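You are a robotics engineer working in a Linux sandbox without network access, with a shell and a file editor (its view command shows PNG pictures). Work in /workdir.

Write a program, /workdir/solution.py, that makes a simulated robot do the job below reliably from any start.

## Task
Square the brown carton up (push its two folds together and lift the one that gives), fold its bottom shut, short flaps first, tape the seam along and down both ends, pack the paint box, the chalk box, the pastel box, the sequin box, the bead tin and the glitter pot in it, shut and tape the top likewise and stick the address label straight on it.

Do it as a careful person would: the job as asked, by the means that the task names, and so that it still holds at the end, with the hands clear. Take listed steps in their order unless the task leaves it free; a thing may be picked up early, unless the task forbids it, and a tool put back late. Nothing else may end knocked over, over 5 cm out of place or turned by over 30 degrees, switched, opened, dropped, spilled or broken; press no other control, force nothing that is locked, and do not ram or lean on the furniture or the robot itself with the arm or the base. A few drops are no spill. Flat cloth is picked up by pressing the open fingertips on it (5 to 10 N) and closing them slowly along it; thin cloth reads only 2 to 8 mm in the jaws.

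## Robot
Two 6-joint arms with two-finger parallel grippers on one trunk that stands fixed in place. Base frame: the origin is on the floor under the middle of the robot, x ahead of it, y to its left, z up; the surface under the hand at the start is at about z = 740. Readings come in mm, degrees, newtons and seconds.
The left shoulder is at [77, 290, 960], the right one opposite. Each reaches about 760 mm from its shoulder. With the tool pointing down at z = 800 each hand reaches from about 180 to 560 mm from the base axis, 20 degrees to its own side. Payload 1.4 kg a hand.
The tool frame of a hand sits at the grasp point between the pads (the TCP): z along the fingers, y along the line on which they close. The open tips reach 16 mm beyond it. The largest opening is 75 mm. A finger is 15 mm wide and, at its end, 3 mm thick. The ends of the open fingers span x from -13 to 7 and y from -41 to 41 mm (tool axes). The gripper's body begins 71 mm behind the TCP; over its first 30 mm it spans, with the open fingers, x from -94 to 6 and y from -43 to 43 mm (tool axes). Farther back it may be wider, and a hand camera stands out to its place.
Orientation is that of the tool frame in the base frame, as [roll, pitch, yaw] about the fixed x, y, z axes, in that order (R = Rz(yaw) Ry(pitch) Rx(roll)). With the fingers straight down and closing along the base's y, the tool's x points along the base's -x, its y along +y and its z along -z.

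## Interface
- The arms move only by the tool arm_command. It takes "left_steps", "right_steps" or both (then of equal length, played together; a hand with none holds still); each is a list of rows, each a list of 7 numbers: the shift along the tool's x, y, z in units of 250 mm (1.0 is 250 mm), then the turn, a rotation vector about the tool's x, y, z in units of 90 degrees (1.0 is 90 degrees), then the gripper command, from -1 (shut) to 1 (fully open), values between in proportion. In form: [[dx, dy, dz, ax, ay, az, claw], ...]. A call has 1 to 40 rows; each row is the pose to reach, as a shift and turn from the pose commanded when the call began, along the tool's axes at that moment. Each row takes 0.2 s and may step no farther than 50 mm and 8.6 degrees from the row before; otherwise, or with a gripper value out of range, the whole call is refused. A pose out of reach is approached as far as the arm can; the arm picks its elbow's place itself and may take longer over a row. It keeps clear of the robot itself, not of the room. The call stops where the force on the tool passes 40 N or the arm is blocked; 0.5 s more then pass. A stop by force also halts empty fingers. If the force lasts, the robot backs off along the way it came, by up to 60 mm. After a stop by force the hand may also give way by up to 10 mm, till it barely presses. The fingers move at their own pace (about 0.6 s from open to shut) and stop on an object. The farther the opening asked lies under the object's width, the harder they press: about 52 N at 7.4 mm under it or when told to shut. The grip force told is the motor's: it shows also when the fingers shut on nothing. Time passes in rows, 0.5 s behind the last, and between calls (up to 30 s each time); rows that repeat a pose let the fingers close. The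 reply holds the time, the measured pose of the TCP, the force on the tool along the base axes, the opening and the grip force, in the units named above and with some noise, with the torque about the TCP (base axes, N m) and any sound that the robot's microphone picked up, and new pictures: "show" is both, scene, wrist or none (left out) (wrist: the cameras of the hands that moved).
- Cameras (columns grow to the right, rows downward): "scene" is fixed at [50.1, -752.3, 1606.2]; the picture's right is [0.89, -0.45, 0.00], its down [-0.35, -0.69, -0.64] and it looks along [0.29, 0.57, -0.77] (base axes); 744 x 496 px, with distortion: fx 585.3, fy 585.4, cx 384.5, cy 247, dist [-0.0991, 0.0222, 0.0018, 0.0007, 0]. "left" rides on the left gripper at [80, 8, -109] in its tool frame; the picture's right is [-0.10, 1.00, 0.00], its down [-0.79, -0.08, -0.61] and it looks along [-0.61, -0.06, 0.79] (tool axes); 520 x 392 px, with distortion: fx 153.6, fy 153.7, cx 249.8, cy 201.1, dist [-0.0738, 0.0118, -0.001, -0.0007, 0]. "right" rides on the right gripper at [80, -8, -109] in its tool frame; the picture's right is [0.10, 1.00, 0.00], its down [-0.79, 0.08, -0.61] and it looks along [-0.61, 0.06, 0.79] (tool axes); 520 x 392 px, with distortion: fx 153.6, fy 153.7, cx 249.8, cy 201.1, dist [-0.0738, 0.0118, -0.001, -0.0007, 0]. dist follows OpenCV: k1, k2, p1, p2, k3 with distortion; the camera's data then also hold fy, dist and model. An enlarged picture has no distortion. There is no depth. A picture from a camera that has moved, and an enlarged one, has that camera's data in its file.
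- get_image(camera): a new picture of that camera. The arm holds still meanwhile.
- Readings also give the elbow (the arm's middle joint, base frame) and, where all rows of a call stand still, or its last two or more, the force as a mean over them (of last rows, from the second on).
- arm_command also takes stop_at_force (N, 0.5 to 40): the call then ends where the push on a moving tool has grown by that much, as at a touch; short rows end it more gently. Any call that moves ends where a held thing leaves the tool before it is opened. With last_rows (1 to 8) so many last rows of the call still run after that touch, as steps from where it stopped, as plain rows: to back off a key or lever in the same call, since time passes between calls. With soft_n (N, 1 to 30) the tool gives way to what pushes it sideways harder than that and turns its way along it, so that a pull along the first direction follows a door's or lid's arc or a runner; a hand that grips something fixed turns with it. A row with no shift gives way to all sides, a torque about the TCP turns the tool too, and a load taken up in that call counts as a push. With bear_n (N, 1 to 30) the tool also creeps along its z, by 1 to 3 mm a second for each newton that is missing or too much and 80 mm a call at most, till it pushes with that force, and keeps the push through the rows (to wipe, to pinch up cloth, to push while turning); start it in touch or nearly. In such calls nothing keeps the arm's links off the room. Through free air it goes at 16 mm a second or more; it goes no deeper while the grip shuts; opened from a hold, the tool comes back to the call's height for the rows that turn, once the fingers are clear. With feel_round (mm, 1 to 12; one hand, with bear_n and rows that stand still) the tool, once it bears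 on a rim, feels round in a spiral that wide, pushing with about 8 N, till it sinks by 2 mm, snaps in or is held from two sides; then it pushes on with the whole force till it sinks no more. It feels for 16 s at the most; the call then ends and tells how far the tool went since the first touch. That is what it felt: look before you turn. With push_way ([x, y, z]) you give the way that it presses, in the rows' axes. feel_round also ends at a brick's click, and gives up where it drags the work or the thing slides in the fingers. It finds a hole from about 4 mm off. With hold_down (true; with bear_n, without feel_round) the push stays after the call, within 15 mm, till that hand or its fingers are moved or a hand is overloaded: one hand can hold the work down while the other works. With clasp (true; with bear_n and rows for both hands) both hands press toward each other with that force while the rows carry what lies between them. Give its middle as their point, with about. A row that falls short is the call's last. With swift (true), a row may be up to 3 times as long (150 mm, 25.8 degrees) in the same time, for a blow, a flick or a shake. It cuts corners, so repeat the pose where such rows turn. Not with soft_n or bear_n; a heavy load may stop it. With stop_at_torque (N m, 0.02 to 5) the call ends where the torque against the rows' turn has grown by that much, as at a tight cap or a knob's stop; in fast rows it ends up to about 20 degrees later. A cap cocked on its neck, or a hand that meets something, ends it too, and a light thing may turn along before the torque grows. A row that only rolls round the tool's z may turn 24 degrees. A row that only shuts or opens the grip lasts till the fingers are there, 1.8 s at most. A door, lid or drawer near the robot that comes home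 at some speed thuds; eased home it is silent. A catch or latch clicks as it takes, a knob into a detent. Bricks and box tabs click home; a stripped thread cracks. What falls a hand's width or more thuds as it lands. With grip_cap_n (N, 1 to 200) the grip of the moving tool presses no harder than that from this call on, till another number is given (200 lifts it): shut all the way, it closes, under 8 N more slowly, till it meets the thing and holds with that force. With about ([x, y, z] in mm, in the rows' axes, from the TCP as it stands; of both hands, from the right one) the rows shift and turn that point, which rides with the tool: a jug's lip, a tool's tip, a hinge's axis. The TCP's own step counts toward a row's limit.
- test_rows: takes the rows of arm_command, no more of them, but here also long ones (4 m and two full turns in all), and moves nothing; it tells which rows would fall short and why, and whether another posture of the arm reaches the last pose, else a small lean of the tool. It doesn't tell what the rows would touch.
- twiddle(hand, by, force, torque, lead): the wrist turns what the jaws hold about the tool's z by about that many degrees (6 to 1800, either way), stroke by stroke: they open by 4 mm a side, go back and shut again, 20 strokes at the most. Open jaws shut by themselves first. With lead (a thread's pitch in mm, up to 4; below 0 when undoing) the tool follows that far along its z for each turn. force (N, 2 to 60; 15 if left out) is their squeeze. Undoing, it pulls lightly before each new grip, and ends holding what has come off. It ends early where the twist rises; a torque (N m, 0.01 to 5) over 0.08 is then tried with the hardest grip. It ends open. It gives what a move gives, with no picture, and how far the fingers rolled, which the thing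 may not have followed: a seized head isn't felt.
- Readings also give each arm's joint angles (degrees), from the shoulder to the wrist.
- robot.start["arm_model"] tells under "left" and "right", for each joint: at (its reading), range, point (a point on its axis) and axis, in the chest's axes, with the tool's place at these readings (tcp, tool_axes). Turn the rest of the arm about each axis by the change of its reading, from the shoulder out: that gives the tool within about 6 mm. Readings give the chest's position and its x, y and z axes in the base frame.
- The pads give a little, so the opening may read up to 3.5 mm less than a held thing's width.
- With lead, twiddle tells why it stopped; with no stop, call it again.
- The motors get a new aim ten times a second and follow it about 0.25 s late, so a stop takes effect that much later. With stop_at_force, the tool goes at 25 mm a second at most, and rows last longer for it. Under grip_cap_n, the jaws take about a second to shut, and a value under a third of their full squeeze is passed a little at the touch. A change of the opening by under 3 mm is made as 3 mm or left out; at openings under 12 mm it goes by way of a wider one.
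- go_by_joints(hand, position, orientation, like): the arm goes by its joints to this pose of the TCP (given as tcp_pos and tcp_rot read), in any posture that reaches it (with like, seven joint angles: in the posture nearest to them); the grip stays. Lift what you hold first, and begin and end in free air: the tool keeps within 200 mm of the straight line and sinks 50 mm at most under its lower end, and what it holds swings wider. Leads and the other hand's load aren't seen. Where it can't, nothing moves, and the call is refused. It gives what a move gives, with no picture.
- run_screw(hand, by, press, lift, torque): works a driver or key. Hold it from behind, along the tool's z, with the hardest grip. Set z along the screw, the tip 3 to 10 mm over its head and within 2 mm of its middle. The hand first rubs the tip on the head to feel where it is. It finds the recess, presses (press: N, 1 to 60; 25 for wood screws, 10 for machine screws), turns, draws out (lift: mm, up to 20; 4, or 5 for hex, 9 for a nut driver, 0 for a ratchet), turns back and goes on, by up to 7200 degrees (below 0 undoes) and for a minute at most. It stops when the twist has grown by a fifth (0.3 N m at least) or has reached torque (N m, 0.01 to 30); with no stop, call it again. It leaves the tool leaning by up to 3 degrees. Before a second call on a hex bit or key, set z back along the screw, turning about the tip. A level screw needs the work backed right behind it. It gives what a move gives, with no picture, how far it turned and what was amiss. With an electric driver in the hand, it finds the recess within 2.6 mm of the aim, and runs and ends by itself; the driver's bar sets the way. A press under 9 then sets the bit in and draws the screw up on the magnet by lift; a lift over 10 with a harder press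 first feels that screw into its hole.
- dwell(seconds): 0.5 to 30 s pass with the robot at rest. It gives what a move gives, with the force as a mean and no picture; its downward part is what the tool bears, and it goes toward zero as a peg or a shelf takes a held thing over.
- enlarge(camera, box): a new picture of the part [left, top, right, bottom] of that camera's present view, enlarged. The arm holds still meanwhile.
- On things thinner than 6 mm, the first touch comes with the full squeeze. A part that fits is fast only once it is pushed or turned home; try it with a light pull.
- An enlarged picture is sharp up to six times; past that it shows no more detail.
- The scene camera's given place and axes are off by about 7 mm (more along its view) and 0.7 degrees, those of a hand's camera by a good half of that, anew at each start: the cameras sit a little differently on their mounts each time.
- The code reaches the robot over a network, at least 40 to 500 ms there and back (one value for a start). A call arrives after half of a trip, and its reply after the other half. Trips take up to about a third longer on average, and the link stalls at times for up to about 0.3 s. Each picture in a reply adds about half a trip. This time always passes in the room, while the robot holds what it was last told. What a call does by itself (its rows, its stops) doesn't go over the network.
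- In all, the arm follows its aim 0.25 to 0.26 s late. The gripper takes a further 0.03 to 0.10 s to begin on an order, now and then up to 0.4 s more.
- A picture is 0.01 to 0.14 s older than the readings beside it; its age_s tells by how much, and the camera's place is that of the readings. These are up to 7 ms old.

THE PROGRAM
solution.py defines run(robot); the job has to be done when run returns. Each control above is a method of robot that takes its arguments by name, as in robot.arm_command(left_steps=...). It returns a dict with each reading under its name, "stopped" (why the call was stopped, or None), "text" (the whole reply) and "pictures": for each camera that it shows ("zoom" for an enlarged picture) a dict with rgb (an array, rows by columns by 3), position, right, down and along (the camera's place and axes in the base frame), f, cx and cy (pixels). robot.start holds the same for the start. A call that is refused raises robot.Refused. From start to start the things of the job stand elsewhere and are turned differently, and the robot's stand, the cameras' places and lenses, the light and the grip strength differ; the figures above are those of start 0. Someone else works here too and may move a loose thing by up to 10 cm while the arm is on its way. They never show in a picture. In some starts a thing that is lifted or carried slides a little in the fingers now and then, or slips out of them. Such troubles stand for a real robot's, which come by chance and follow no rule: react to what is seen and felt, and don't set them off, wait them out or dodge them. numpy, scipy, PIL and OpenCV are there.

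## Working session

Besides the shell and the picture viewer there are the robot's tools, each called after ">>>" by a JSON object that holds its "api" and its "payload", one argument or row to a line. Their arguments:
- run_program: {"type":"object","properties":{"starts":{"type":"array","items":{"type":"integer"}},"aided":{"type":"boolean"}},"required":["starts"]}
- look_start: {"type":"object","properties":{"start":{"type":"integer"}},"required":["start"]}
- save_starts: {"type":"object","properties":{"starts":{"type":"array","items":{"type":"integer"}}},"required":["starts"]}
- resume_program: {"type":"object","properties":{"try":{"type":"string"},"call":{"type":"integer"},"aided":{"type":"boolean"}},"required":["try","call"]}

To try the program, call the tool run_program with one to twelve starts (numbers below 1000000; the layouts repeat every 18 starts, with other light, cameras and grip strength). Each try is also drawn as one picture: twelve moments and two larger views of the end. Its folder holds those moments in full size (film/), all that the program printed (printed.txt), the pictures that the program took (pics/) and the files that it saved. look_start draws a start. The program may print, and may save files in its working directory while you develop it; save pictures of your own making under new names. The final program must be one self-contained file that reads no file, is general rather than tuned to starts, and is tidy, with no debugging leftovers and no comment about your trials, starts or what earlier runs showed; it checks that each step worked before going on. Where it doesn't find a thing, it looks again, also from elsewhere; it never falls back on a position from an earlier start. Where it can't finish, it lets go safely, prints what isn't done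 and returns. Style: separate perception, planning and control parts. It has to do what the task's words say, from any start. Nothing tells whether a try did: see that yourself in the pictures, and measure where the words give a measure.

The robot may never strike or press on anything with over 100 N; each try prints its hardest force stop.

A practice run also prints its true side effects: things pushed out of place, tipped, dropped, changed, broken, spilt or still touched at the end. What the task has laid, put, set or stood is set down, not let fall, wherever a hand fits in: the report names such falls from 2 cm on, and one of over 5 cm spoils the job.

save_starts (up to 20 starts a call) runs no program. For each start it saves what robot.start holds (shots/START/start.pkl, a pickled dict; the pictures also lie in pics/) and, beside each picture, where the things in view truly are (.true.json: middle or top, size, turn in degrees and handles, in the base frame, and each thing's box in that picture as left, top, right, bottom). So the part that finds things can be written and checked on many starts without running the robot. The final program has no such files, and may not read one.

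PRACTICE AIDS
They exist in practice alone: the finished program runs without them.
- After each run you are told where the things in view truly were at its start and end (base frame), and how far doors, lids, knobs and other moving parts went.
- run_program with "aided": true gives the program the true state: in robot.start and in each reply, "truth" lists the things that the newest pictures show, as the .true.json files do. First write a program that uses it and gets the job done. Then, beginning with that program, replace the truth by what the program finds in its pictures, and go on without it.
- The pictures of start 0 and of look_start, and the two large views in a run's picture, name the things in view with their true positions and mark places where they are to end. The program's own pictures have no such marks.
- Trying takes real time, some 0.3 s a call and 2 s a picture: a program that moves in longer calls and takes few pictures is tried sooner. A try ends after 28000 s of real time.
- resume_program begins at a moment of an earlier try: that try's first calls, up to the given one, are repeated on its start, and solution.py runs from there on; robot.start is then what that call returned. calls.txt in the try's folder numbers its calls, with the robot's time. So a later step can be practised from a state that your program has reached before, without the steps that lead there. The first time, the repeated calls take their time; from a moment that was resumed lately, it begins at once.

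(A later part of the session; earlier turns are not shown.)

View /workdir/tmp/m0.png

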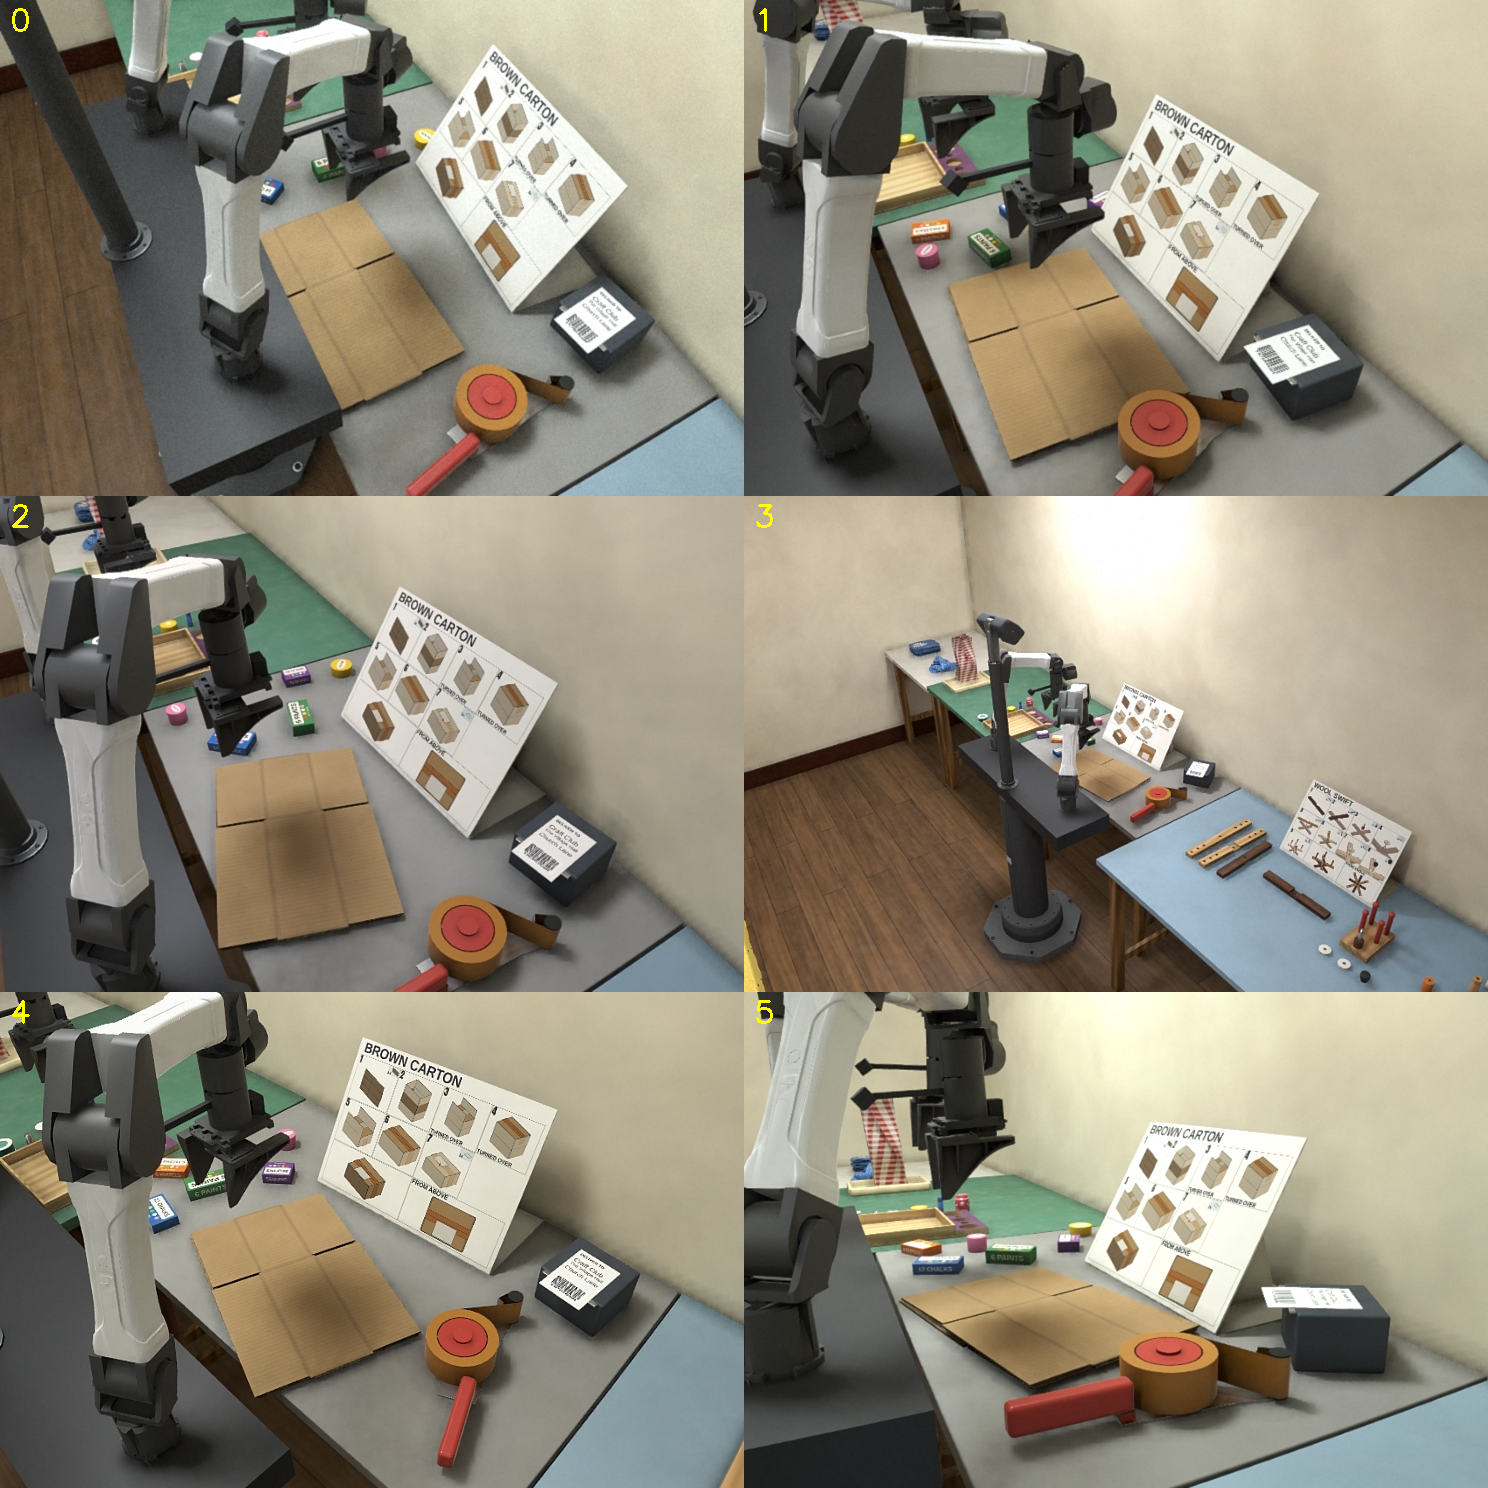

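View /workdir/tmp/m1.png

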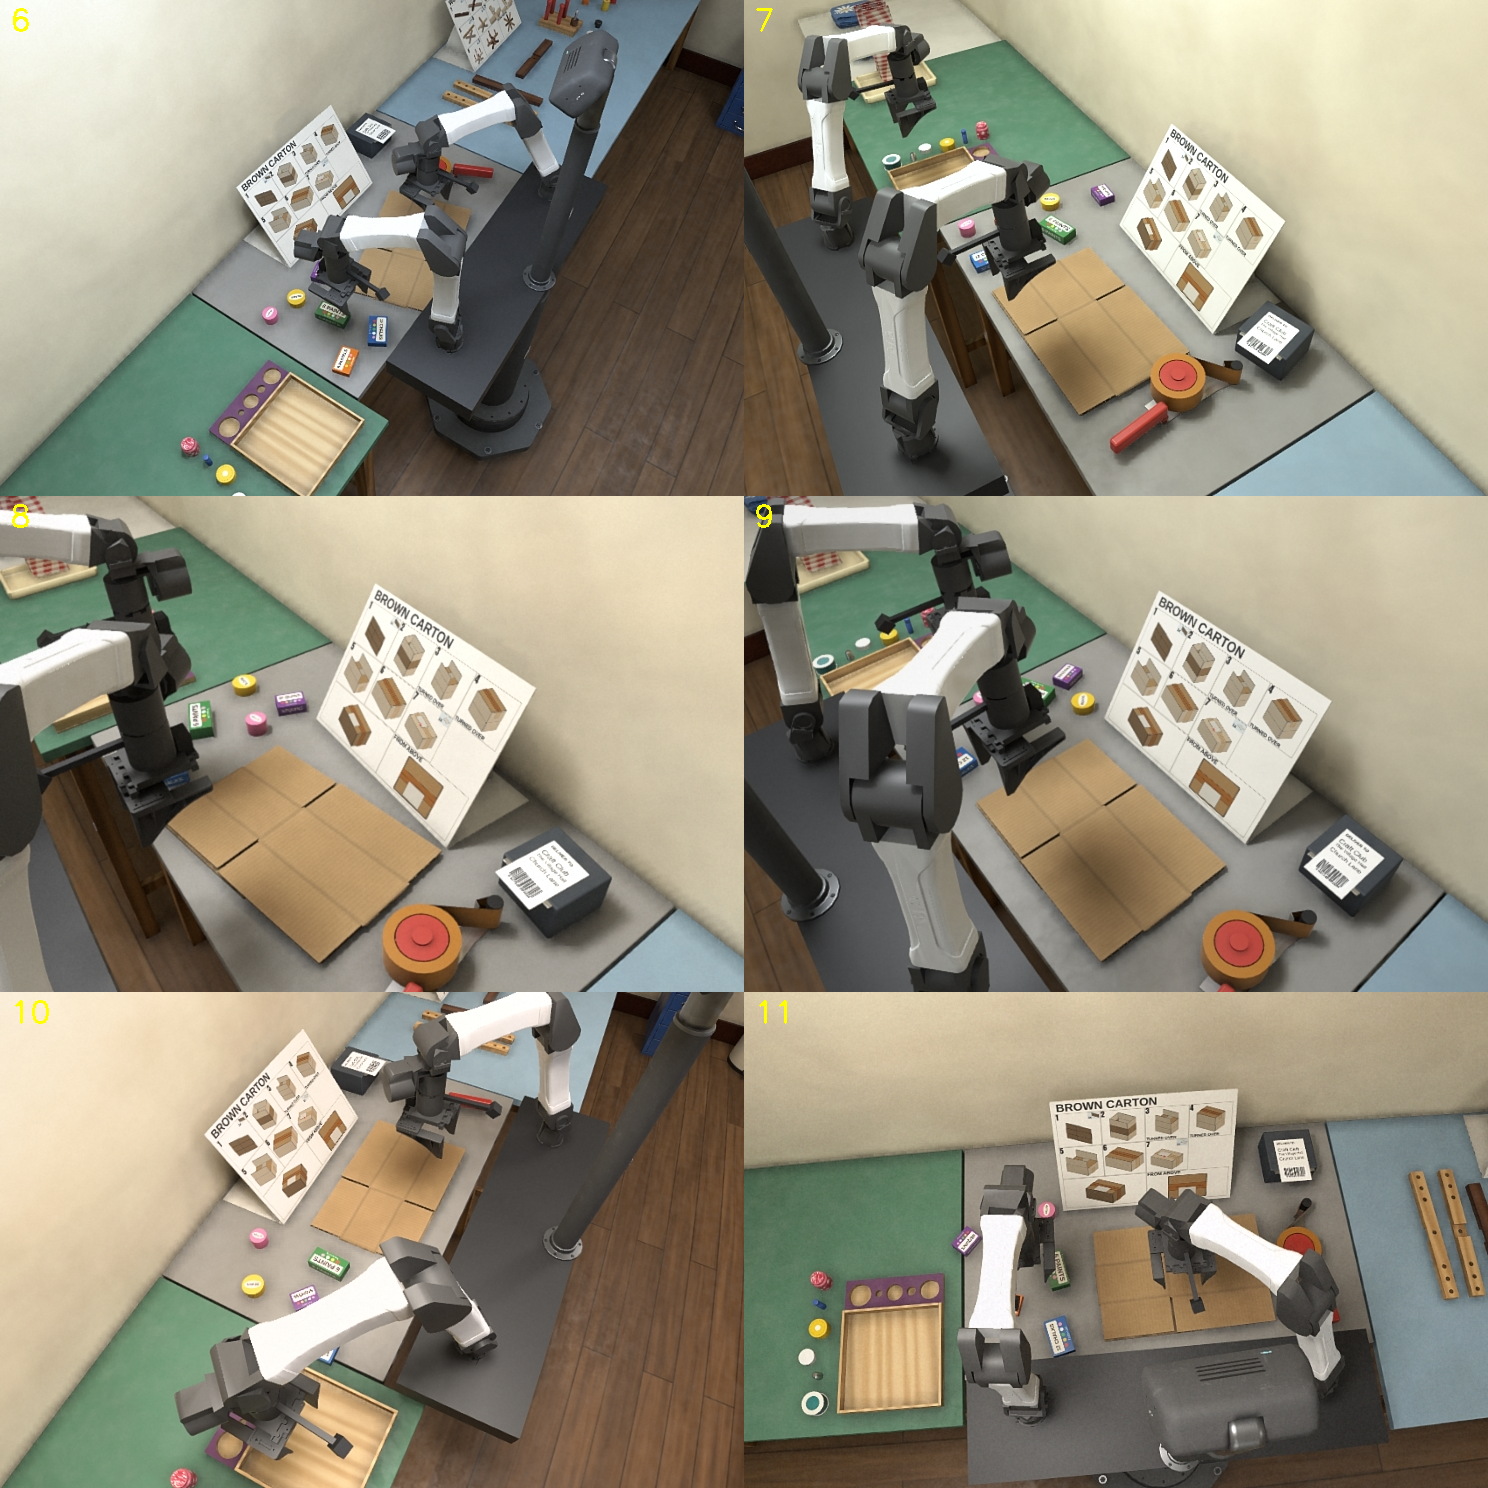

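View /workdir/tmp/m2.png

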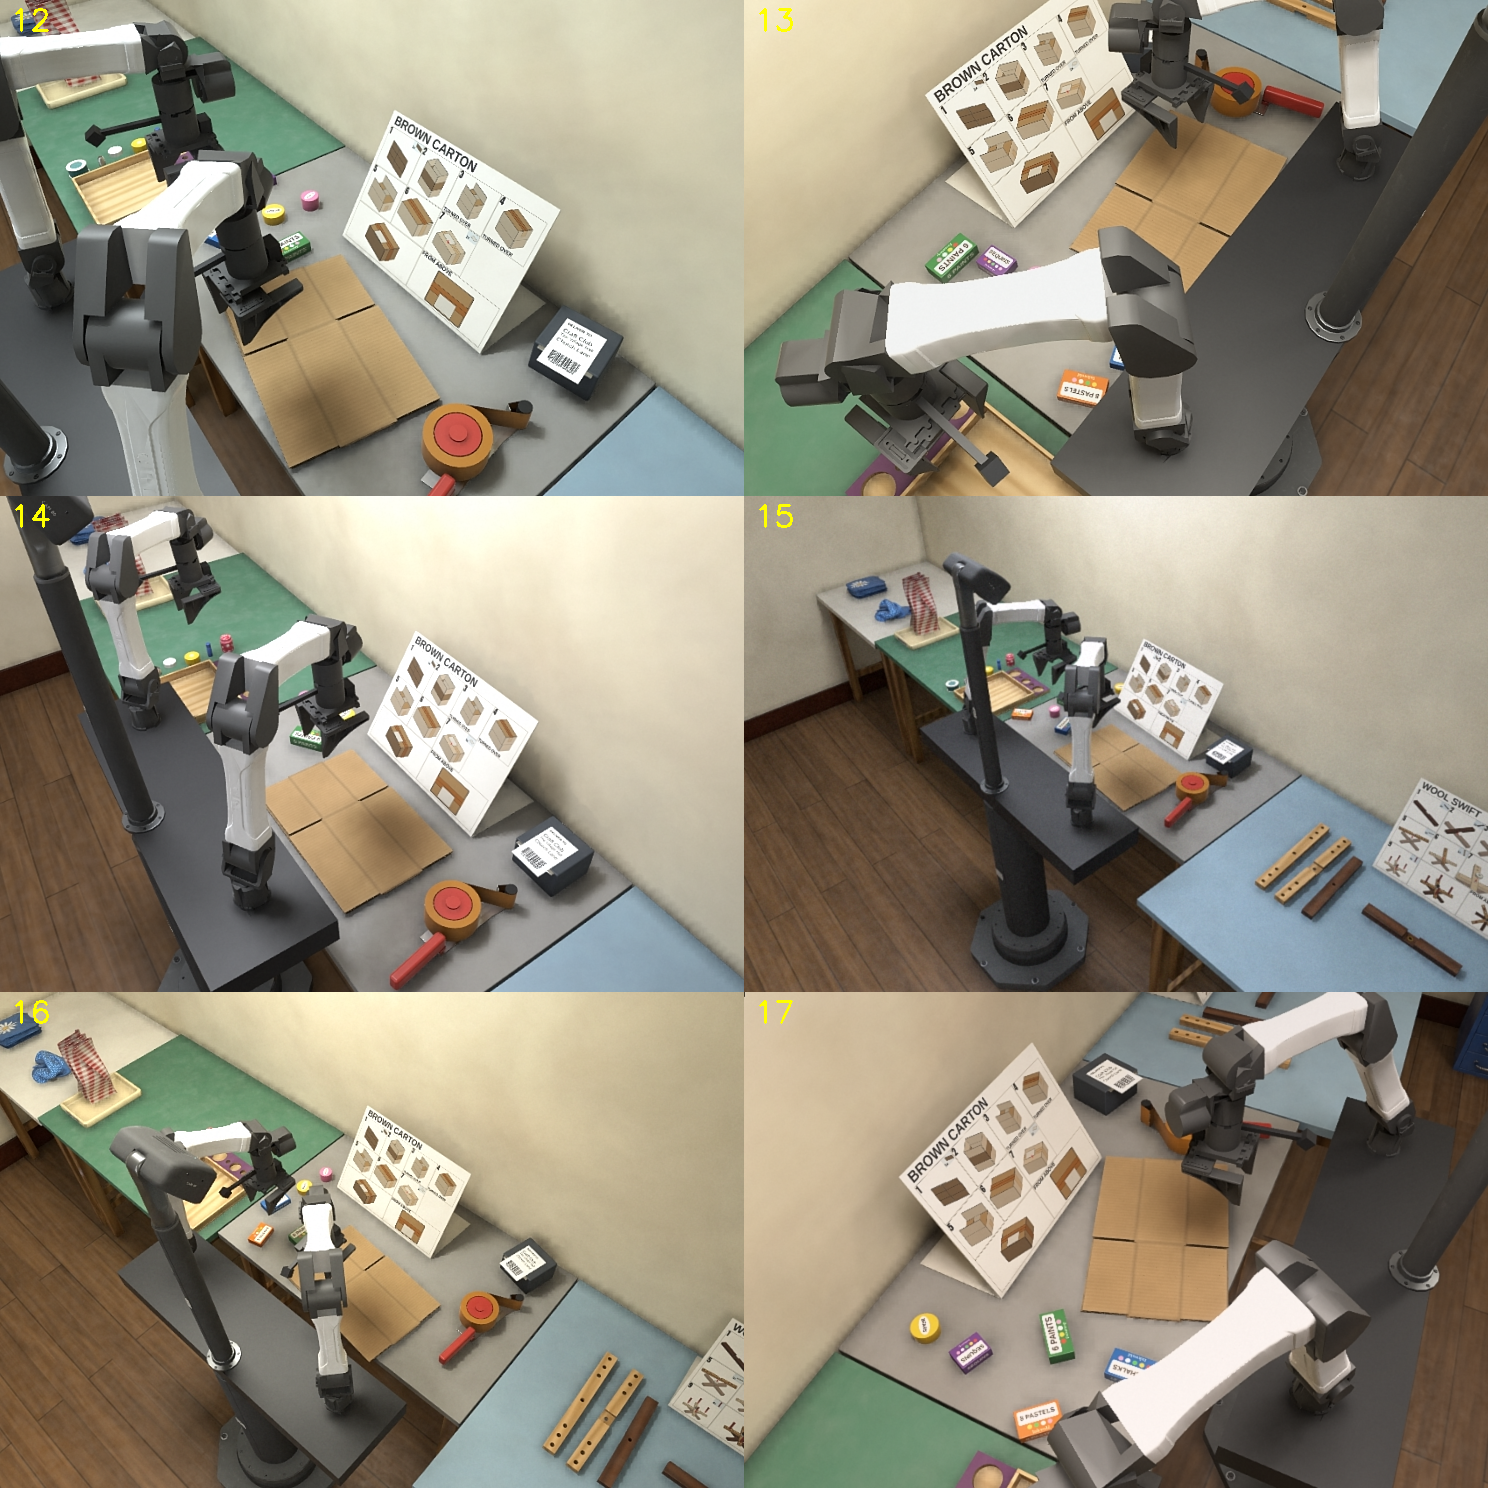

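```bash
cd /workdir; python3 -c "
import json,pickle,glob,numpy as np
for i in range(18):
    s=pickle.load(open(f'shots/{i}/start.pkl','rb'))
    th={}
    for f in glob.glob(f'shots/{i}/pics/*.true.json'):
        for t in json.load(open(f))['things']: th[t['name']]=t
    print(i,'L',s['left_tcp_pos'],'R',s['right_tcp_pos'],'chest',s['chest position'],'cam',s['pictures']['scene']['position'],s['pictures']['scene']['f'], s['pictures']['left']['f'], s['pictures']['left']['rgb'].shape)
    print('    ',' | '.join(f\"{n[:7]} {int(t['centre'][0])},{int(t['centre'][1])},{int(t['centre'][2])} y{int(t['yaw'])}\" for n,t in th.items() if 'size' in t and 'centre' in t))
    print('    ',set(tuple(t['size']) for n,t in th.items() if 'size' in t), [n for n in th if 'carton' not in n][7:])
"
```

```text
0 L [313.8, 119.9, 988.9] R [311.2, -118.5, 955.4] chest [0.0, -0.0, 959.9] cam [  50.1 -752.3 1606.2] 585.3 153.6 (392, 520, 3)
     brown c 262,-102,742 y-89 | paint b 388,121,754 y-3 | chalk b 224,132,751 y129 | pastel  233,252,750 y140 | sequin  472,220,752 y-160 | bead ti 609,114,752 y107 | glitter 499,135,756 y63 | address 602,-460,815 y-83
     {(90.0, 45.0, 28.0), (52.0, 52.0, 24.0), (85.0, 52.0, 22.0), (76.0, 114.0, 0.0), (228.0, 158.0), (42.0, 42.0, 32.0), (60.0, 45.0, 24.0), (75.0, 48.0, 20.0), (240.0, 101.0, 4.0)} []
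1 L [314.0, 115.7, 993.6] R [351.1, -180.5, 955.3] chest [0.0, -0.1, 959.9] cam [ 143.5 -834.7 1443.8] 599.8 153.6 (392, 520, 3)
     paint b 375,103,754 y100 | chalk b 485,208,751 y10 | pastel  291,223,750 y163 | sequin  646,139,752 y13 | bead ti 484,107,752 y-22 | glitter 263,132,756 y42 | address 642,-438,815 y-98
     {(90.0, 45.0, 28.0), (52.0, 52.0, 24.0), (85.0, 52.0, 22.0), (76.0, 114.0, 0.0), (228.0, 158.0), (42.0, 42.0, 32.0), (60.0, 45.0, 24.0), (75.0, 48.0, 20.0)} []
2 L [214.6, 502.9, 1006.2] R [273.2, -25.1, 955.0] chest [0.1, -0.0, 960.0] cam [ 145.9 -736.4 1504.1] 581.8 153.6 (392, 520, 3)
     brown c 382,-3,742 y-107 | paint b 491,204,754 y76 | chalk b 339,202,751 y-43 | pastel  363,325,750 y-98 | sequin  547,358,752 y-8 | bead ti 655,336,752 y-130 | glitter 263,344,756 y101 | address 668,-367,815 y-80
     {(90.0, 45.0, 28.0), (52.0, 52.0, 24.0), (85.0, 52.0, 22.0), (76.0, 114.0, 0.0), (228.0, 158.0), (42.0, 42.0, 32.0), (60.0, 45.0, 24.0), (75.0, 48.0, 20.0), (240.0, 101.0, 4.0)} []
3 L [313.3, 241.1, 993.0] R [271.7, -20.4, 955.8] chest [0.0, 0.1, 959.7] cam [ -983.9 -2033.7  2293. ] 627.3 153.6 (392, 520, 3)
     paint b 536,273,754 y88 | chalk b 374,247,751 y-2 | pastel  426,363,750 y-40 | sequin  384,454,752 y-22 | bead ti 543,376,752 y-118 | glitter 692,393,756 y-40 | address 711,-349,815 y-59
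     {(90.0, 45.0, 28.0), (52.0, 52.0, 24.0), (85.0, 52.0, 22.0), (76.0, 114.0, 0.0), (228.0, 158.0), (42.0, 42.0, 32.0), (60.0, 45.0, 24.0), (75.0, 48.0, 20.0)} []
4 L [315.5, 537.4, 956.5] R [312.4, -117.8, 996.0] chest [0.2, 0.1, 960.2] cam [ -28.8 -765.7 1527.5] 627.3 153.6 (392, 520, 3)
     brown c 441,-61,742 y-110 | paint b 465,187,754 y158 | chalk b 345,187,751 y-102 | pastel  447,299,750 y-51 | sequin  589,113,752 y129 | bead ti 569,216,752 y-116 | glitter 677,190,756 y167 | address 681,-525,815 y-95 | wooden  350,480,755 y-90 | round t 394,658,752 y90 | ribbon  220,658,753 y90 | needle  451,658,763 y90
     {(90.0, 45.0, 28.0), (52.0, 52.0, 24.0), (85.0, 52.0, 22.0), (14.0, 14.0, 46.0), (76.0, 114.0, 0.0), (228.0, 158.0), (52.0, 52.0, 26.0), (237.0, 313.0, 30.0), (42.0, 42.0, 32.0), (60.0, 45.0, 24.0), (45.0, 45.0, 24.0), (75.0, 48.0, 20.0), (240.0, 101.0, 4.0)} ['wooden gift tray', 'round tape measure', 'ribbon roll', 'needle case']
5 L [274.5, 290.2, 988.3] R [269.7, 6.0, 954.8] chest [0.0, -0.1, 960.0] cam [ 112.9 -852.2 1083. ] 627.3 153.6 (392, 520, 3)
     brown c 363,83,742 y-77 | paint b 436,311,754 y-36 | chalk b 295,313,751 y-25 | pastel  286,460,750 y119 | sequin  571,346,752 y66 | bead ti 640,448,752 y24 | glitter 396,424,756 y9 | address 650,-284,815 y-123
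     {(90.0, 45.0, 28.0), (52.0, 52.0, 24.0), (85.0, 52.0, 22.0), (76.0, 114.0, 0.0), (228.0, 158.0), (42.0, 42.0, 32.0), (60.0, 45.0, 24.0), (75.0, 48.0, 20.0), (240.0, 101.0, 4.0)} []
6 L [286.1, 382.0, 955.4] R [273.0, -0.2, 955.4] chest [0.1, 0.0, 960.2] cam [-240.  1025.1 2248.2] 627.3 153.6 (392, 520, 3)
     brown c 317,112,742 y-75 | paint b 396,354,754 y-171 | chalk b 263,326,751 y122 | pastel  283,449,750 y-75 | sequin  511,255,752 y106 | bead ti 515,368,752 y46 | glitter 539,454,756 y-83 | address 684,-284,815 y-91
     {(90.0, 45.0, 28.0), (52.0, 52.0, 24.0), (85.0, 52.0, 22.0), (76.0, 114.0, 0.0), (228.0, 158.0), (42.0, 42.0, 32.0), (60.0, 45.0, 24.0), (75.0, 48.0, 20.0), (240.0, 101.0, 4.0)} []
7 L [300.9, 550.8, 956.0] R [312.3, -118.5, 955.5] chest [-0.1, -0.1, 960.0] cam [ 100.9 -951.7 1822.8] 627.3 153.6 (392, 520, 3)
     brown c 470,-42,742 y-87 | paint b 556,174,754 y-70 | chalk b 367,170,751 y-1 | pastel  470,276,750 y9 | sequin  727,240,752 y-93 | bead ti 591,287,752 y-29 | glitter 358,301,756 y-168 | address 749,-414,815 y-75 | wooden  399,530,755 y-90 | ribbon  270,708,753 y90
     {(90.0, 45.0, 28.0), (52.0, 52.0, 24.0), (85.0, 52.0, 22.0), (76.0, 114.0, 0.0), (228.0, 158.0), (52.0, 52.0, 26.0), (237.0, 313.0, 30.0), (42.0, 42.0, 32.0), (60.0, 45.0, 24.0), (75.0, 48.0, 20.0), (240.0, 101.0, 4.0)} ['wooden gift tray', 'ribbon roll']
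8 L [358.1, 245.1, 955.2] R [270.9, -42.4, 955.4] chest [-0.0, 0.1, 960.0] cam [ 207.4 -669.4 1534.6] 623.2 153.6 (392, 520, 3)
     paint b 500,355,754 y68 | chalk b 375,247,751 y169 | pastel  397,373,750 y-131 | sequin  677,294,752 y-21 | bead ti 630,412,752 y-94 | glitter 584,270,756 y101 | address 723,-356,815 y-96
     {(90.0, 45.0, 28.0), (52.0, 52.0, 24.0), (85.0, 52.0, 22.0), (76.0, 114.0, 0.0), (228.0, 158.0), (42.0, 42.0, 32.0), (60.0, 45.0, 24.0), (75.0, 48.0, 20.0)} []
9 L [336.8, 205.6, 985.0] R [261.3, -77.6, 991.0] chest [-0.2, -0.2, 960.0] cam [  75.8 -640.3 1636.7] 578.9 153.6 (392, 520, 3)
     brown c 398,-30,742 y-90 | paint b 517,277,754 y116 | chalk b 270,192,751 y-172 | pastel  258,305,750 y17 | sequin  610,275,752 y21 | bead ti 583,175,752 y49 | glitter 414,323,756 y107 | address 653,-460,815 y-90
     {(90.0, 45.0, 28.0), (52.0, 52.0, 24.0), (85.0, 52.0, 22.0), (76.0, 114.0, 0.0), (228.0, 158.0), (42.0, 42.0, 32.0), (60.0, 45.0, 24.0), (75.0, 48.0, 20.0), (240.0, 101.0, 4.0)} []
10 L [262.8, 585.2, 956.9] R [268.3, -54.8, 980.1] chest [-0.1, 0.0, 960.0] cam [  92.1  650.2 1734.3] 469.8 153.6 (392, 520, 3)
     brown c 398,20,742 y-90 | paint b 433,220,754 y-3 | chalk b 358,409,751 y3 | pastel  310,254,750 y59 | sequin  439,323,752 y-130 | bead ti 565,347,752 y28 | glitter 623,232,756 y5 | address 653,-410,815 y-90 | wooden  299,580,755 y-90 | round t 344,758,752 y90 | ribbon  170,758,753 y90
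     {(90.0, 45.0, 28.0), (52.0, 52.0, 24.0), (85.0, 52.0, 22.0), (76.0, 114.0, 0.0), (228.0, 158.0), (52.0, 52.0, 26.0), (237.0, 313.0, 30.0), (42.0, 42.0, 32.0), (60.0, 45.0, 24.0), (45.0, 45.0, 24.0), (75.0, 48.0, 20.0), (240.0, 101.0, 4.0)} ['wooden gift tray', 'round tape measure', 'ribbon roll']
11 L [288.8, 275.1, 1031.6] R [272.5, -21.0, 955.8] chest [0.1, -0.1, 960.0] cam [ -69.3  115.4 2186.2] 627.3 153.6 (392, 520, 3)
     paint b 390,239,754 y-169 | chalk b 229,241,751 y13 | pastel  320,364,750 y74 | sequin  483,455,752 y138 | bead ti 483,326,752 y76 | glitter 541,254,756 y174 | address 603,-360,815 y-90
     {(90.0, 45.0, 28.0), (52.0, 52.0, 24.0), (85.0, 52.0, 22.0), (76.0, 114.0, 0.0), (228.0, 158.0), (42.0, 42.0, 32.0), (60.0, 45.0, 24.0), (75.0, 48.0, 20.0)} []
12 L [303.3, 256.9, 1014.0] R [270.8, -30.7, 955.3] chest [-0.1, -0.1, 960.1] cam [ 121.8 -578.5 1602.4] 567.6 153.6 (392, 520, 3)
     paint b 503,244,754 y0 | chalk b 419,392,751 y24 | pastel  368,496,750 y21 | sequin  587,509,752 y92 | bead ti 538,368,752 y152 | glitter 630,355,756 y-166 | address 728,-326,815 y-77
     {(90.0, 45.0, 28.0), (52.0, 52.0, 24.0), (85.0, 52.0, 22.0), (76.0, 114.0, 0.0), (228.0, 158.0), (42.0, 42.0, 32.0), (60.0, 45.0, 24.0), (75.0, 48.0, 20.0)} []
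13 L [233.2, 490.4, 1007.5] R [314.2, -111.3, 955.7] chest [-0.0, -0.1, 960.0] cam [ -49.5  534.8 1733.1] 627.3 153.6 (392, 520, 3)
     brown c 297,-35,742 y-83 | paint b 571,250,754 y89 | chalk b 205,190,751 y-68 | pastel  222,298,750 y24 | sequin  498,208,752 y-178 | bead ti 422,286,752 y13 | glitter 413,191,756 y-7 | address 602,-434,815 y-56
     {(90.0, 45.0, 28.0), (52.0, 52.0, 24.0), (85.0, 52.0, 22.0), (76.0, 114.0, 0.0), (228.0, 158.0), (42.0, 42.0, 32.0), (60.0, 45.0, 24.0), (75.0, 48.0, 20.0), (240.0, 101.0, 4.0)} []
14 L [257.9, 466.6, 1015.1] R [305.9, -132.4, 987.4] chest [0.1, -0.1, 960.0] cam [-109.7 -988.1 1825.6] 627.3 153.6 (392, 520, 3)
     brown c 348,-80,742 y-90 | paint b 408,126,754 y124 | chalk b 222,117,751 y-20 | pastel  289,243,750 y-47 | sequin  556,249,752 y-107 | bead ti 531,148,752 y17 | glitter 480,271,756 y-25 | address 603,-510,815 y-90 | wooden  249,480,755 y-90
     {(90.0, 45.0, 28.0), (52.0, 52.0, 24.0), (85.0, 52.0, 22.0), (76.0, 114.0, 0.0), (228.0, 158.0), (237.0, 313.0, 30.0), (42.0, 42.0, 32.0), (60.0, 45.0, 24.0), (75.0, 48.0, 20.0), (240.0, 101.0, 4.0)} ['wooden gift tray']
15 L [329.3, 219.4, 997.8] R [266.4, -70.5, 1004.8] chest [0.1, 0.1, 960.2] cam [ -741.8 -1357.3  2154. ] 627.3 153.6 (392, 520, 3)
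     paint b 506,337,754 y-78 | chalk b 400,219,751 y22 | pastel  320,392,750 y-50 | sequin  541,222,752 y-72 | bead ti 726,270,752 y151 | glitter 419,316,756 y-179 | address 663,-337,815 y-88
     {(90.0, 45.0, 28.0), (52.0, 52.0, 24.0), (85.0, 52.0, 22.0), (76.0, 114.0, 0.0), (228.0, 158.0), (42.0, 42.0, 32.0), (60.0, 45.0, 24.0), (75.0, 48.0, 20.0)} []
16 L [314.5, 237.3, 955.2] R [263.7, -65.2, 956.2] chest [0.1, -0.0, 960.1] cam [-333.5 -778.  2292.3] 627.3 153.6 (392, 520, 3)
     paint b 418,191,754 y-6 | chalk b 450,357,751 y171 | pastel  329,294,750 y-166 | sequin  528,240,752 y-170 | bead ti 557,329,752 y28 | glitter 644,314,756 y-148 | address 730,-405,815 y-105
     {(90.0, 45.0, 28.0), (52.0, 52.0, 24.0), (85.0, 52.0, 22.0), (76.0, 114.0, 0.0), (228.0, 158.0), (42.0, 42.0, 32.0), (60.0, 45.0, 24.0), (75.0, 48.0, 20.0)} []
17 L [213.3, 615.0, 956.2] R [272.6, 29.5, 955.1] chest [-0.1, -0.0, 960.1] cam [ 151.2  752.1 1703.7] 609.9 153.6 (392, 520, 3)
     brown c 392,100,742 y-71 | paint b 492,326,754 y-49 | chalk b 343,329,751 y4 | pastel  444,476,750 y-137 | sequin  614,420,752 y68 | bead ti 716,414,752 y134 | glitter 330,461,756 y137 | address 691,-325,815 y-106 | wooden  350,680,755 y-90
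     {(90.0, 45.0, 28.0), (52.0, 52.0, 24.0), (85.0, 52.0, 22.0), (76.0, 114.0, 0.0), (228.0, 158.0), (237.0, 313.0, 30.0), (42.0, 42.0, 32.0), (60.0, 45.0, 24.0), (75.0, 48.0, 20.0), (240.0, 101.0, 4.0)} ['wooden gift tray']
```

```bash
cd /workdir; cat > solution.py <<'EOF'
import numpy as np, cv2
def run(robot):
    print(dir(robot))
    def sv(r,n):
        cv2.imwrite(n+'.png', r['pictures']['zoom']['rgb'][:,:,::-1])
        print({k:v for k,v in r['pictures']['zoom'].items() if k!='rgb'}, r['pictures']['zoom']['rgb'].shape)
    for i,b in enumerate([[310,40,570,290],[340,50,460,150],[430,80,560,190],[320,140,440,230],[400,190,510,280],[410,290,540,480],[530,240,650,350],[180,190,430,410]]):
        r=robot.enlarge(camera='scene',box=b); sv(r,f'z{i}')
    print(r['text']); print(r.keys())
    print(robot.start.get('truth'))
EOF
```

```text
(no output)
```

>>> {"api": "run_program", "payload": {
  "starts": [4],
  "aided": true
}}

```text
start 4: the program ran to its end; ended at 2 s after 8 calls; force stops 0; side effects: none; picture: runs/002_start4/film.png
truly, at the start (base frame, mm): brown carton middle [441.0, -61.0, 742.0], turned -110.0 degrees; paint box middle [465.0, 187.0, 754.0], turned 158.0 degrees; brown carton inside top [400.0, -45.0, 828.0], turned -110.0 degrees; chalk box middle [345.0, 187.0, 751.0], turned -102.0 degrees; pastel box middle [447.0, 299.0, 750.0], turned -51.0 degrees; sequin box middle [589.0, 113.0, 752.0], turned 129.0 degrees; bead tin middle [569.0, 216.0, 752.0], turned -116.0 degrees; glitter pot middle [677.0, 190.0, 756.0], turned 167.0 degrees; address label middle [681.0, -525.0, 815.0], turned -95.0 degrees; wooden gift tray middle [350.0, 480.0, 755.0], turned -90.0 degrees; round tape measure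 middle [394.0, 658.0, 752.0], turned 90.0 degrees; brown carton back bottom flap middle [294.0, -187.0, 752.0], turned to 0.0 degrees (shut 90.0, open 0.0); ribbon roll middle [220.0, 658.0, 753.0], turned 90.0 degrees; needle case middle [451.0, 658.0, 763.0], turned 90.0 degrees; brown carton right bottom flap middle [285.0, -221.0, 745.0], turned to -0.0 degrees (shut 90.0, open 0.0); brown carton back wall middle [382.0, -220.0, 752.0], turned to 178.0 degrees (shut 90.0, open 0.0)
truly, at the end (base frame, mm): brown carton middle [441.0, -61.0, 742.0], turned -110.0 degrees; paint box middle [465.0, 187.0, 754.0], turned 158.0 degrees; brown carton inside top [400.0, -45.0, 828.0], turned -110.0 degrees; chalk box middle [345.0, 187.0, 751.0], turned -102.0 degrees; pastel box middle [447.0, 299.0, 750.0], turned -51.0 degrees; sequin box middle [589.0, 113.0, 752.0], turned 129.0 degrees; bead tin middle [569.0, 216.0, 752.0], turned -116.0 degrees; glitter pot middle [677.0, 190.0, 756.0], turned 167.0 degrees; address label middle [681.0, -525.0, 815.0], turned -95.0 degrees; wooden gift tray middle [350.0, 480.0, 755.0], turned -90.0 degrees; round tape measure middle [394.0, 658.0, 752.0], turned 90.0 degrees; brown carton back bottom flap middle [294.0, -187.0, 752.0], turned to 0.0 degrees (shut 90.0, open 0.0); ribbon roll middle [220.0, 658.0, 753.0], turned 90.0 degrees; needle case middle [451.0, 658.0, 763.0], turned 90.0 degrees; brown carton right bottom flap middle [285.0, -221.0, 745.0], turned to -0.0 degrees (shut 90.0, open 0.0); brown carton back wall middle [382.0, -220.0, 752.0], turned to 178.0 degrees (shut 90.0, open 0.0)
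truly, parts that move: brown carton back bottom flap turns from 90 (shut) to 0 (open) degrees: 0 at the start, 0 to 0 on the way, 0 at the end; brown carton right bottom flap turns from 90 (shut) to 0 (open) degrees: -0 at the start, -0 to -0 on the way, -0 at the end; brown carton back wall turns from 90 (shut) to 0 (open) degrees: 178 at the start, 178 to 178 on the way, 178 at the end
d cy of its own', 'truth', 'pictures'])
[{'name': 'brown carton', 'centre': [441.0, -61.0, 742.0], 'size': [240.0, 101.0, 4.0], 'yaw': -110.0, 'tilt': 0, 'foot_top_z': [740.0, 743.0]}, {'name': 'paint box', 'centre': [465.0, 187.0, 754.0], 'size': [90.0, 45.0, 28.0], 'yaw': 158.0, 'tilt': 0, 'foot_top_z': [740.0, 768.0]}, {'name': 'brown carton inside', 'top': [400.0, -45.0, 828.0], 'size': [228.0, 158.0], 'yaw': -110.0}, {'name': 'chalk box', 'centre': [345.0, 187.0, 751.0], 'size': [85.0, 52.0, 22.0], 'yaw': -102.0, 'tilt': 0, 'foot_top_z': [740.0, 762.0]}, {'name': 'pastel box', 'centre': [447.0, 299.0, 750.0], 'size': [75.0, 48.0, 20.0], 'yaw': -51.0, 'tilt': 0, 'foot_top_z': [740.0, 760.0]}, {'name': 'sequin box', 'centre': [589.0, 113.0, 752.0], 'size': [60.0, 45.0, 24.0], 'yaw': 129.0, 'tilt': 0, 'foot_top_z': [740.0, 764.0]}, {'name': 'bead tin', 'centre': [569.0, 216.0, 752.0], 'size': [52.0, 52.0, 24.0], 'yaw': -116.0, 'tilt': 0, 'foot_top_z': [740.0, 764.0]}, {'name': 'glitter pot', 'centre': [677.0, 190.0, 756.0], 'size': [42.0, 42.0, 32.0], 'yaw': 167.0, 'tilt': 0, 'foot_top_z': [740.0, 772.0]}, {'name': 'address label', 'centre': [681.0, -525.0, 815.0], 'size': [76.0, 114.0, 0.0], 'yaw': -95.0, 'tilt': 0, 'foot_top_z': [814.0, 816.0]}, {'name': 'wooden gift tray', 'centre': [350.0, 480.0, 755.0], 'size': [237.0, 313.0, 30.0], 'yaw': -90.0, 'tilt': 0, 'foot_top_z': [740.0,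 770.0]}, {'name': 'round tape measure', 'centre': [394.0, 658.0, 752.0], 'size': [45.0, 45.0, 24.0], 'yaw': 90.0, 'tilt': 0, 'foot_top_z': [740.0, 764.0]}, {'name': 'brown carton back bottom flap', 'centre': [294.0, -187.0, 752.0], 'handles': [[248.0, -211.0, 752.0]], 'moves': 'turns', 'axis': [-0.35, -0.94, 0.0], 'pivot': [334.0, -202.0, 752.0], 'now': 0.0, 'shut_open': [90.0, 0.0]}, {'name': 'ribbon roll', 'centre': [220.0, 658.0, 753.0], 'size': [52.0, 52.0, 26.0], 'yaw': 90.0, 'tilt': 0, 'foot_top_z': [740.0, 766.0]}, {'name': 'needle case', 'centre': [451.0, 658.0, 763.0], 'size': [14.0, 14.0, 46.0], 'yaw': 90.0, 'tilt': 0, 'foot_top_z': [740.0, 786.0]}, {'name': 'brown carton right bottom flap', 'centre': [285.0, -221.0, 745.0], 'handles': [[262.0, -183.0, 744.0]], 'moves': 'turns', 'axis': [0.35, 0.94, -0.03], 'pivot': [326.0, -236.0, 745.0], 'now': -0.0, 'shut_open': [90.0, 0.0]}, {'name': 'brown carton back wall', 'centre': [382.0, -220.0, 752.0], 'moves': 'turns', 'axis': [-0.94, 0.35, 0.0], 'pivot': [340.0, -332.0, 750.0], 'now': 178.0, 'shut_open': [90.0, 0.0]}]
```

```bash
cd /workdir; ls -R runs; head -c 3000 runs/002_start4/printed.txt; cat runs/002_start4/calls.txt
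```

```text
runs:
002_start4

runs/002_start4:
calls.txt
film
film.png
pics
printed.txt
solution.py
z0.png
z1.png
z2.png
z3.png
z4.png
z5.png
z6.png
z7.png

runs/002_start4/film:
00_0s.png
01_0s.png
02_0s.png
03_0s.png
04_0s.png
05_0s.png
06_2s.png
07_2s.png
08_2s.png
09_2s.png
10_2s.png
11_2s.png

runs/002_start4/pics:
000_left.json
000_left.png
000_right.json
000_right.png
000_scene.json
000_scene.png
001_zoom.json
001_zoom.png
002_zoom.json
002_zoom.png
003_zoom.json
003_zoom.png
004_zoom.json
004_zoom.png
005_zoom.json
005_zoom.png
006_zoom.json
006_zoom.png
007_zoom.json
007_zoom.png
008_zoom.json
008_zoom.png
['Refused', '__class__', '__delattr__', '__dict__', '__dir__', '__doc__', '__eq__', '__firstlineno__', '__format__', '__ge__', '__getattr__', '__getattribute__', '__getstate__', '__gt__', '__hash__', '__init__', '__init_subclass__', '__le__', '__lt__', '__module__', '__ne__', '__new__', '__reduce__', '__reduce_ex__', '__repr__', '__setattr__', '__sizeof__', '__static_attributes__', '__str__', '__subclasshook__', '__weakref__', '_answer', '_n', 'start']
{'position': array([ -28.8, -765.7, 1527.5]), 'right': array([ 0.6766, -0.7364,  0.    ]), 'down': array([-0.4915, -0.4515, -0.7447]), 'along': array([ 0.5484,  0.5038, -0.6674]), 'f': 1231.8, 'cx': 260.3, 'cy': 415.2, 'age_s': 0.093} (500, 744, 3)
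{'position': array([ -28.8, -765.7, 1527.5]), 'right': array([ 0.6766, -0.7364,  0.    ]), 'down': array([-0.4915, -0.4515, -0.7447]), 'along': array([ 0.5484,  0.5038, -0.6674]), 'f': 3070.2, 'cx': 295.2, 'cy': 976.4, 'age_s': 0.086} (500, 744, 3)
{'position': array([ -28.8, -765.7, 1527.5]), 'right': array([ 0.6766, -0.7364,  0.    ]), 'down': array([-0.4915, -0.4515, -0.7447]), 'along': array([ 0.5484,  0.5038, -0.6674]), 'f': 2785.4, 'cx': -124.8, 'cy': 753.6, 'age_s': 0.049} (500, 744, 3)
{'position': array([ -28.8, -765.7, 1527.5]), 'right': array([ 0.6766, -0.7364,  0.    ]), 'down': array([-0.4915, -0.4515, -0.7447]), 'along': array([ 0.5484,  0.5038, -0.6674]), 'f': 3466.3, 'cx': 397.2, 'cy': 594.3, 'age_s': 0.068} (500, 744, 3)
{'position': array([ -28.8, -765.7, 1527.5]), 'right': array([ 0.6766, -0.7364,  0.    ]), 'down': array([-0.4915, -0.4515, -0.7447]), 'along': array([ 0.5484,  0.5038, -0.6674]), 'f': 3469.6, 'cx': -19.6, 'cy': 317.1, 'age_s': 0.087} (500, 744, 3)
{'position': array([ -28.8, -765.7, 1527.5]), 'right': array([ 0.6766, -0.7364,  0.    ]), 'down': array([-0.4915, -0.4515, -0.7447]), 'along': array([ 0.5484,  0.5038, -0.6674]), 'f': 1618.5, 'cx': 134.9, 'cy': -111.1, 'age_s': 0.05} (500, 744, 3)
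{'position': array([ -28.8, -765.7, 1527.5]), 'right': array([ 0.6766, -0.7364,  0.    ]), 'down': array([-0.4915, -0.4515, -0.7447]), 'along': array([ 0.5484,  0.5038, -0.6674]), 'f': 2798.5, 'cx': -557.8, 'cy': 32.8, 'age_s': 0.07} (500, 744, 3)
{'position': array([ -28.8, -765.7, 1527.5]), 'right': array([ 0.6766, -0.7364,  0.    ]), 'down': array([-0.4915, -0.4515, -0.7447]), 'along': array([ 0.5484,  0.5038, -0.6674]), 'f': 1404.8, 'cx': 553.6, 'cy': 129.5, 'age_s': 0.099} (500, 744, 3)
2.24 times; it has an f, cx and cy of its own
dict_keys(['stopped', 'text', '2.24 times; it has an f, cx and cy of its own', 'truth', 'pictures'])
[{'name': 'brown carton', 'centre': [441.0, -61.0, 742.0], 'size': [240.0, 101.0, 4.0], 'yaw': -110.0, 'tilt': 0, 'foot_top_z': [740.0, 743.0]}, {'name': 'paint box', 'centre': [465.0, 187.0, 754.0], 'size': [90.0, 45.0, 28.0], 'yaw': 158.0, 'tilt': 0, 'foot_top_z': [740.0, 768.0]}, {'name': 'brown carton inside', 'top': [400.0, -45.0, 828.0], 'size': [228.0, 158.0], 'yaw': -110.0}, {'name': 'chalk bo1 0.1 s enlarge
2 0.4 s enlarge
3 0.6 s enlarge
4 0.8 s enlarge
5 1.1 s enlarge
6 1.3 s enlarge
7 1.5 s enlarge
8 1.7 s enlarge
```

```bash
cd /workdir; cat > mont.py <<'EOF'
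import sys, cv2, numpy as np
def mont(files, out, cols=2, scale=1.0, label=True):
    ims=[]
    for f in files:
        im=cv2.imread(f) if isinstance(f,str) else f
        if scale!=1: im=cv2.resize(im,None,fx=scale,fy=scale,interpolation=cv2.INTER_AREA if scale<1 else cv2.INTER_CUBIC)
        im=im.copy()
        if label and isinstance(f,str): cv2.putText(im,f.split('/')[-1][:-4],(5,16),0,0.55,(0,255,255),2)
        ims.append(im)
    h=max(i.shape[0] for i in ims); w=max(i.shape[1] for i in ims)
    rows=(len(ims)+cols-1)//cols
    M=np.zeros((rows*h,cols*w,3),np.uint8)
    for k,i in enumerate(ims): M[k//cols*h:k//cols*h+i.shape[0],k%cols*w:k%cols*w+i.shape[1]]=i
    cv2.imwrite(out,M)
if __name__=='__main__':
    mont(sys.argv[4:],sys.argv[1],int(sys.argv[2]),float(sys.argv[3]))
EOF
python3 mont.py tmp/a.png 2 1 runs/002_start4/z[1-6].png
```

```text
(no output)
```

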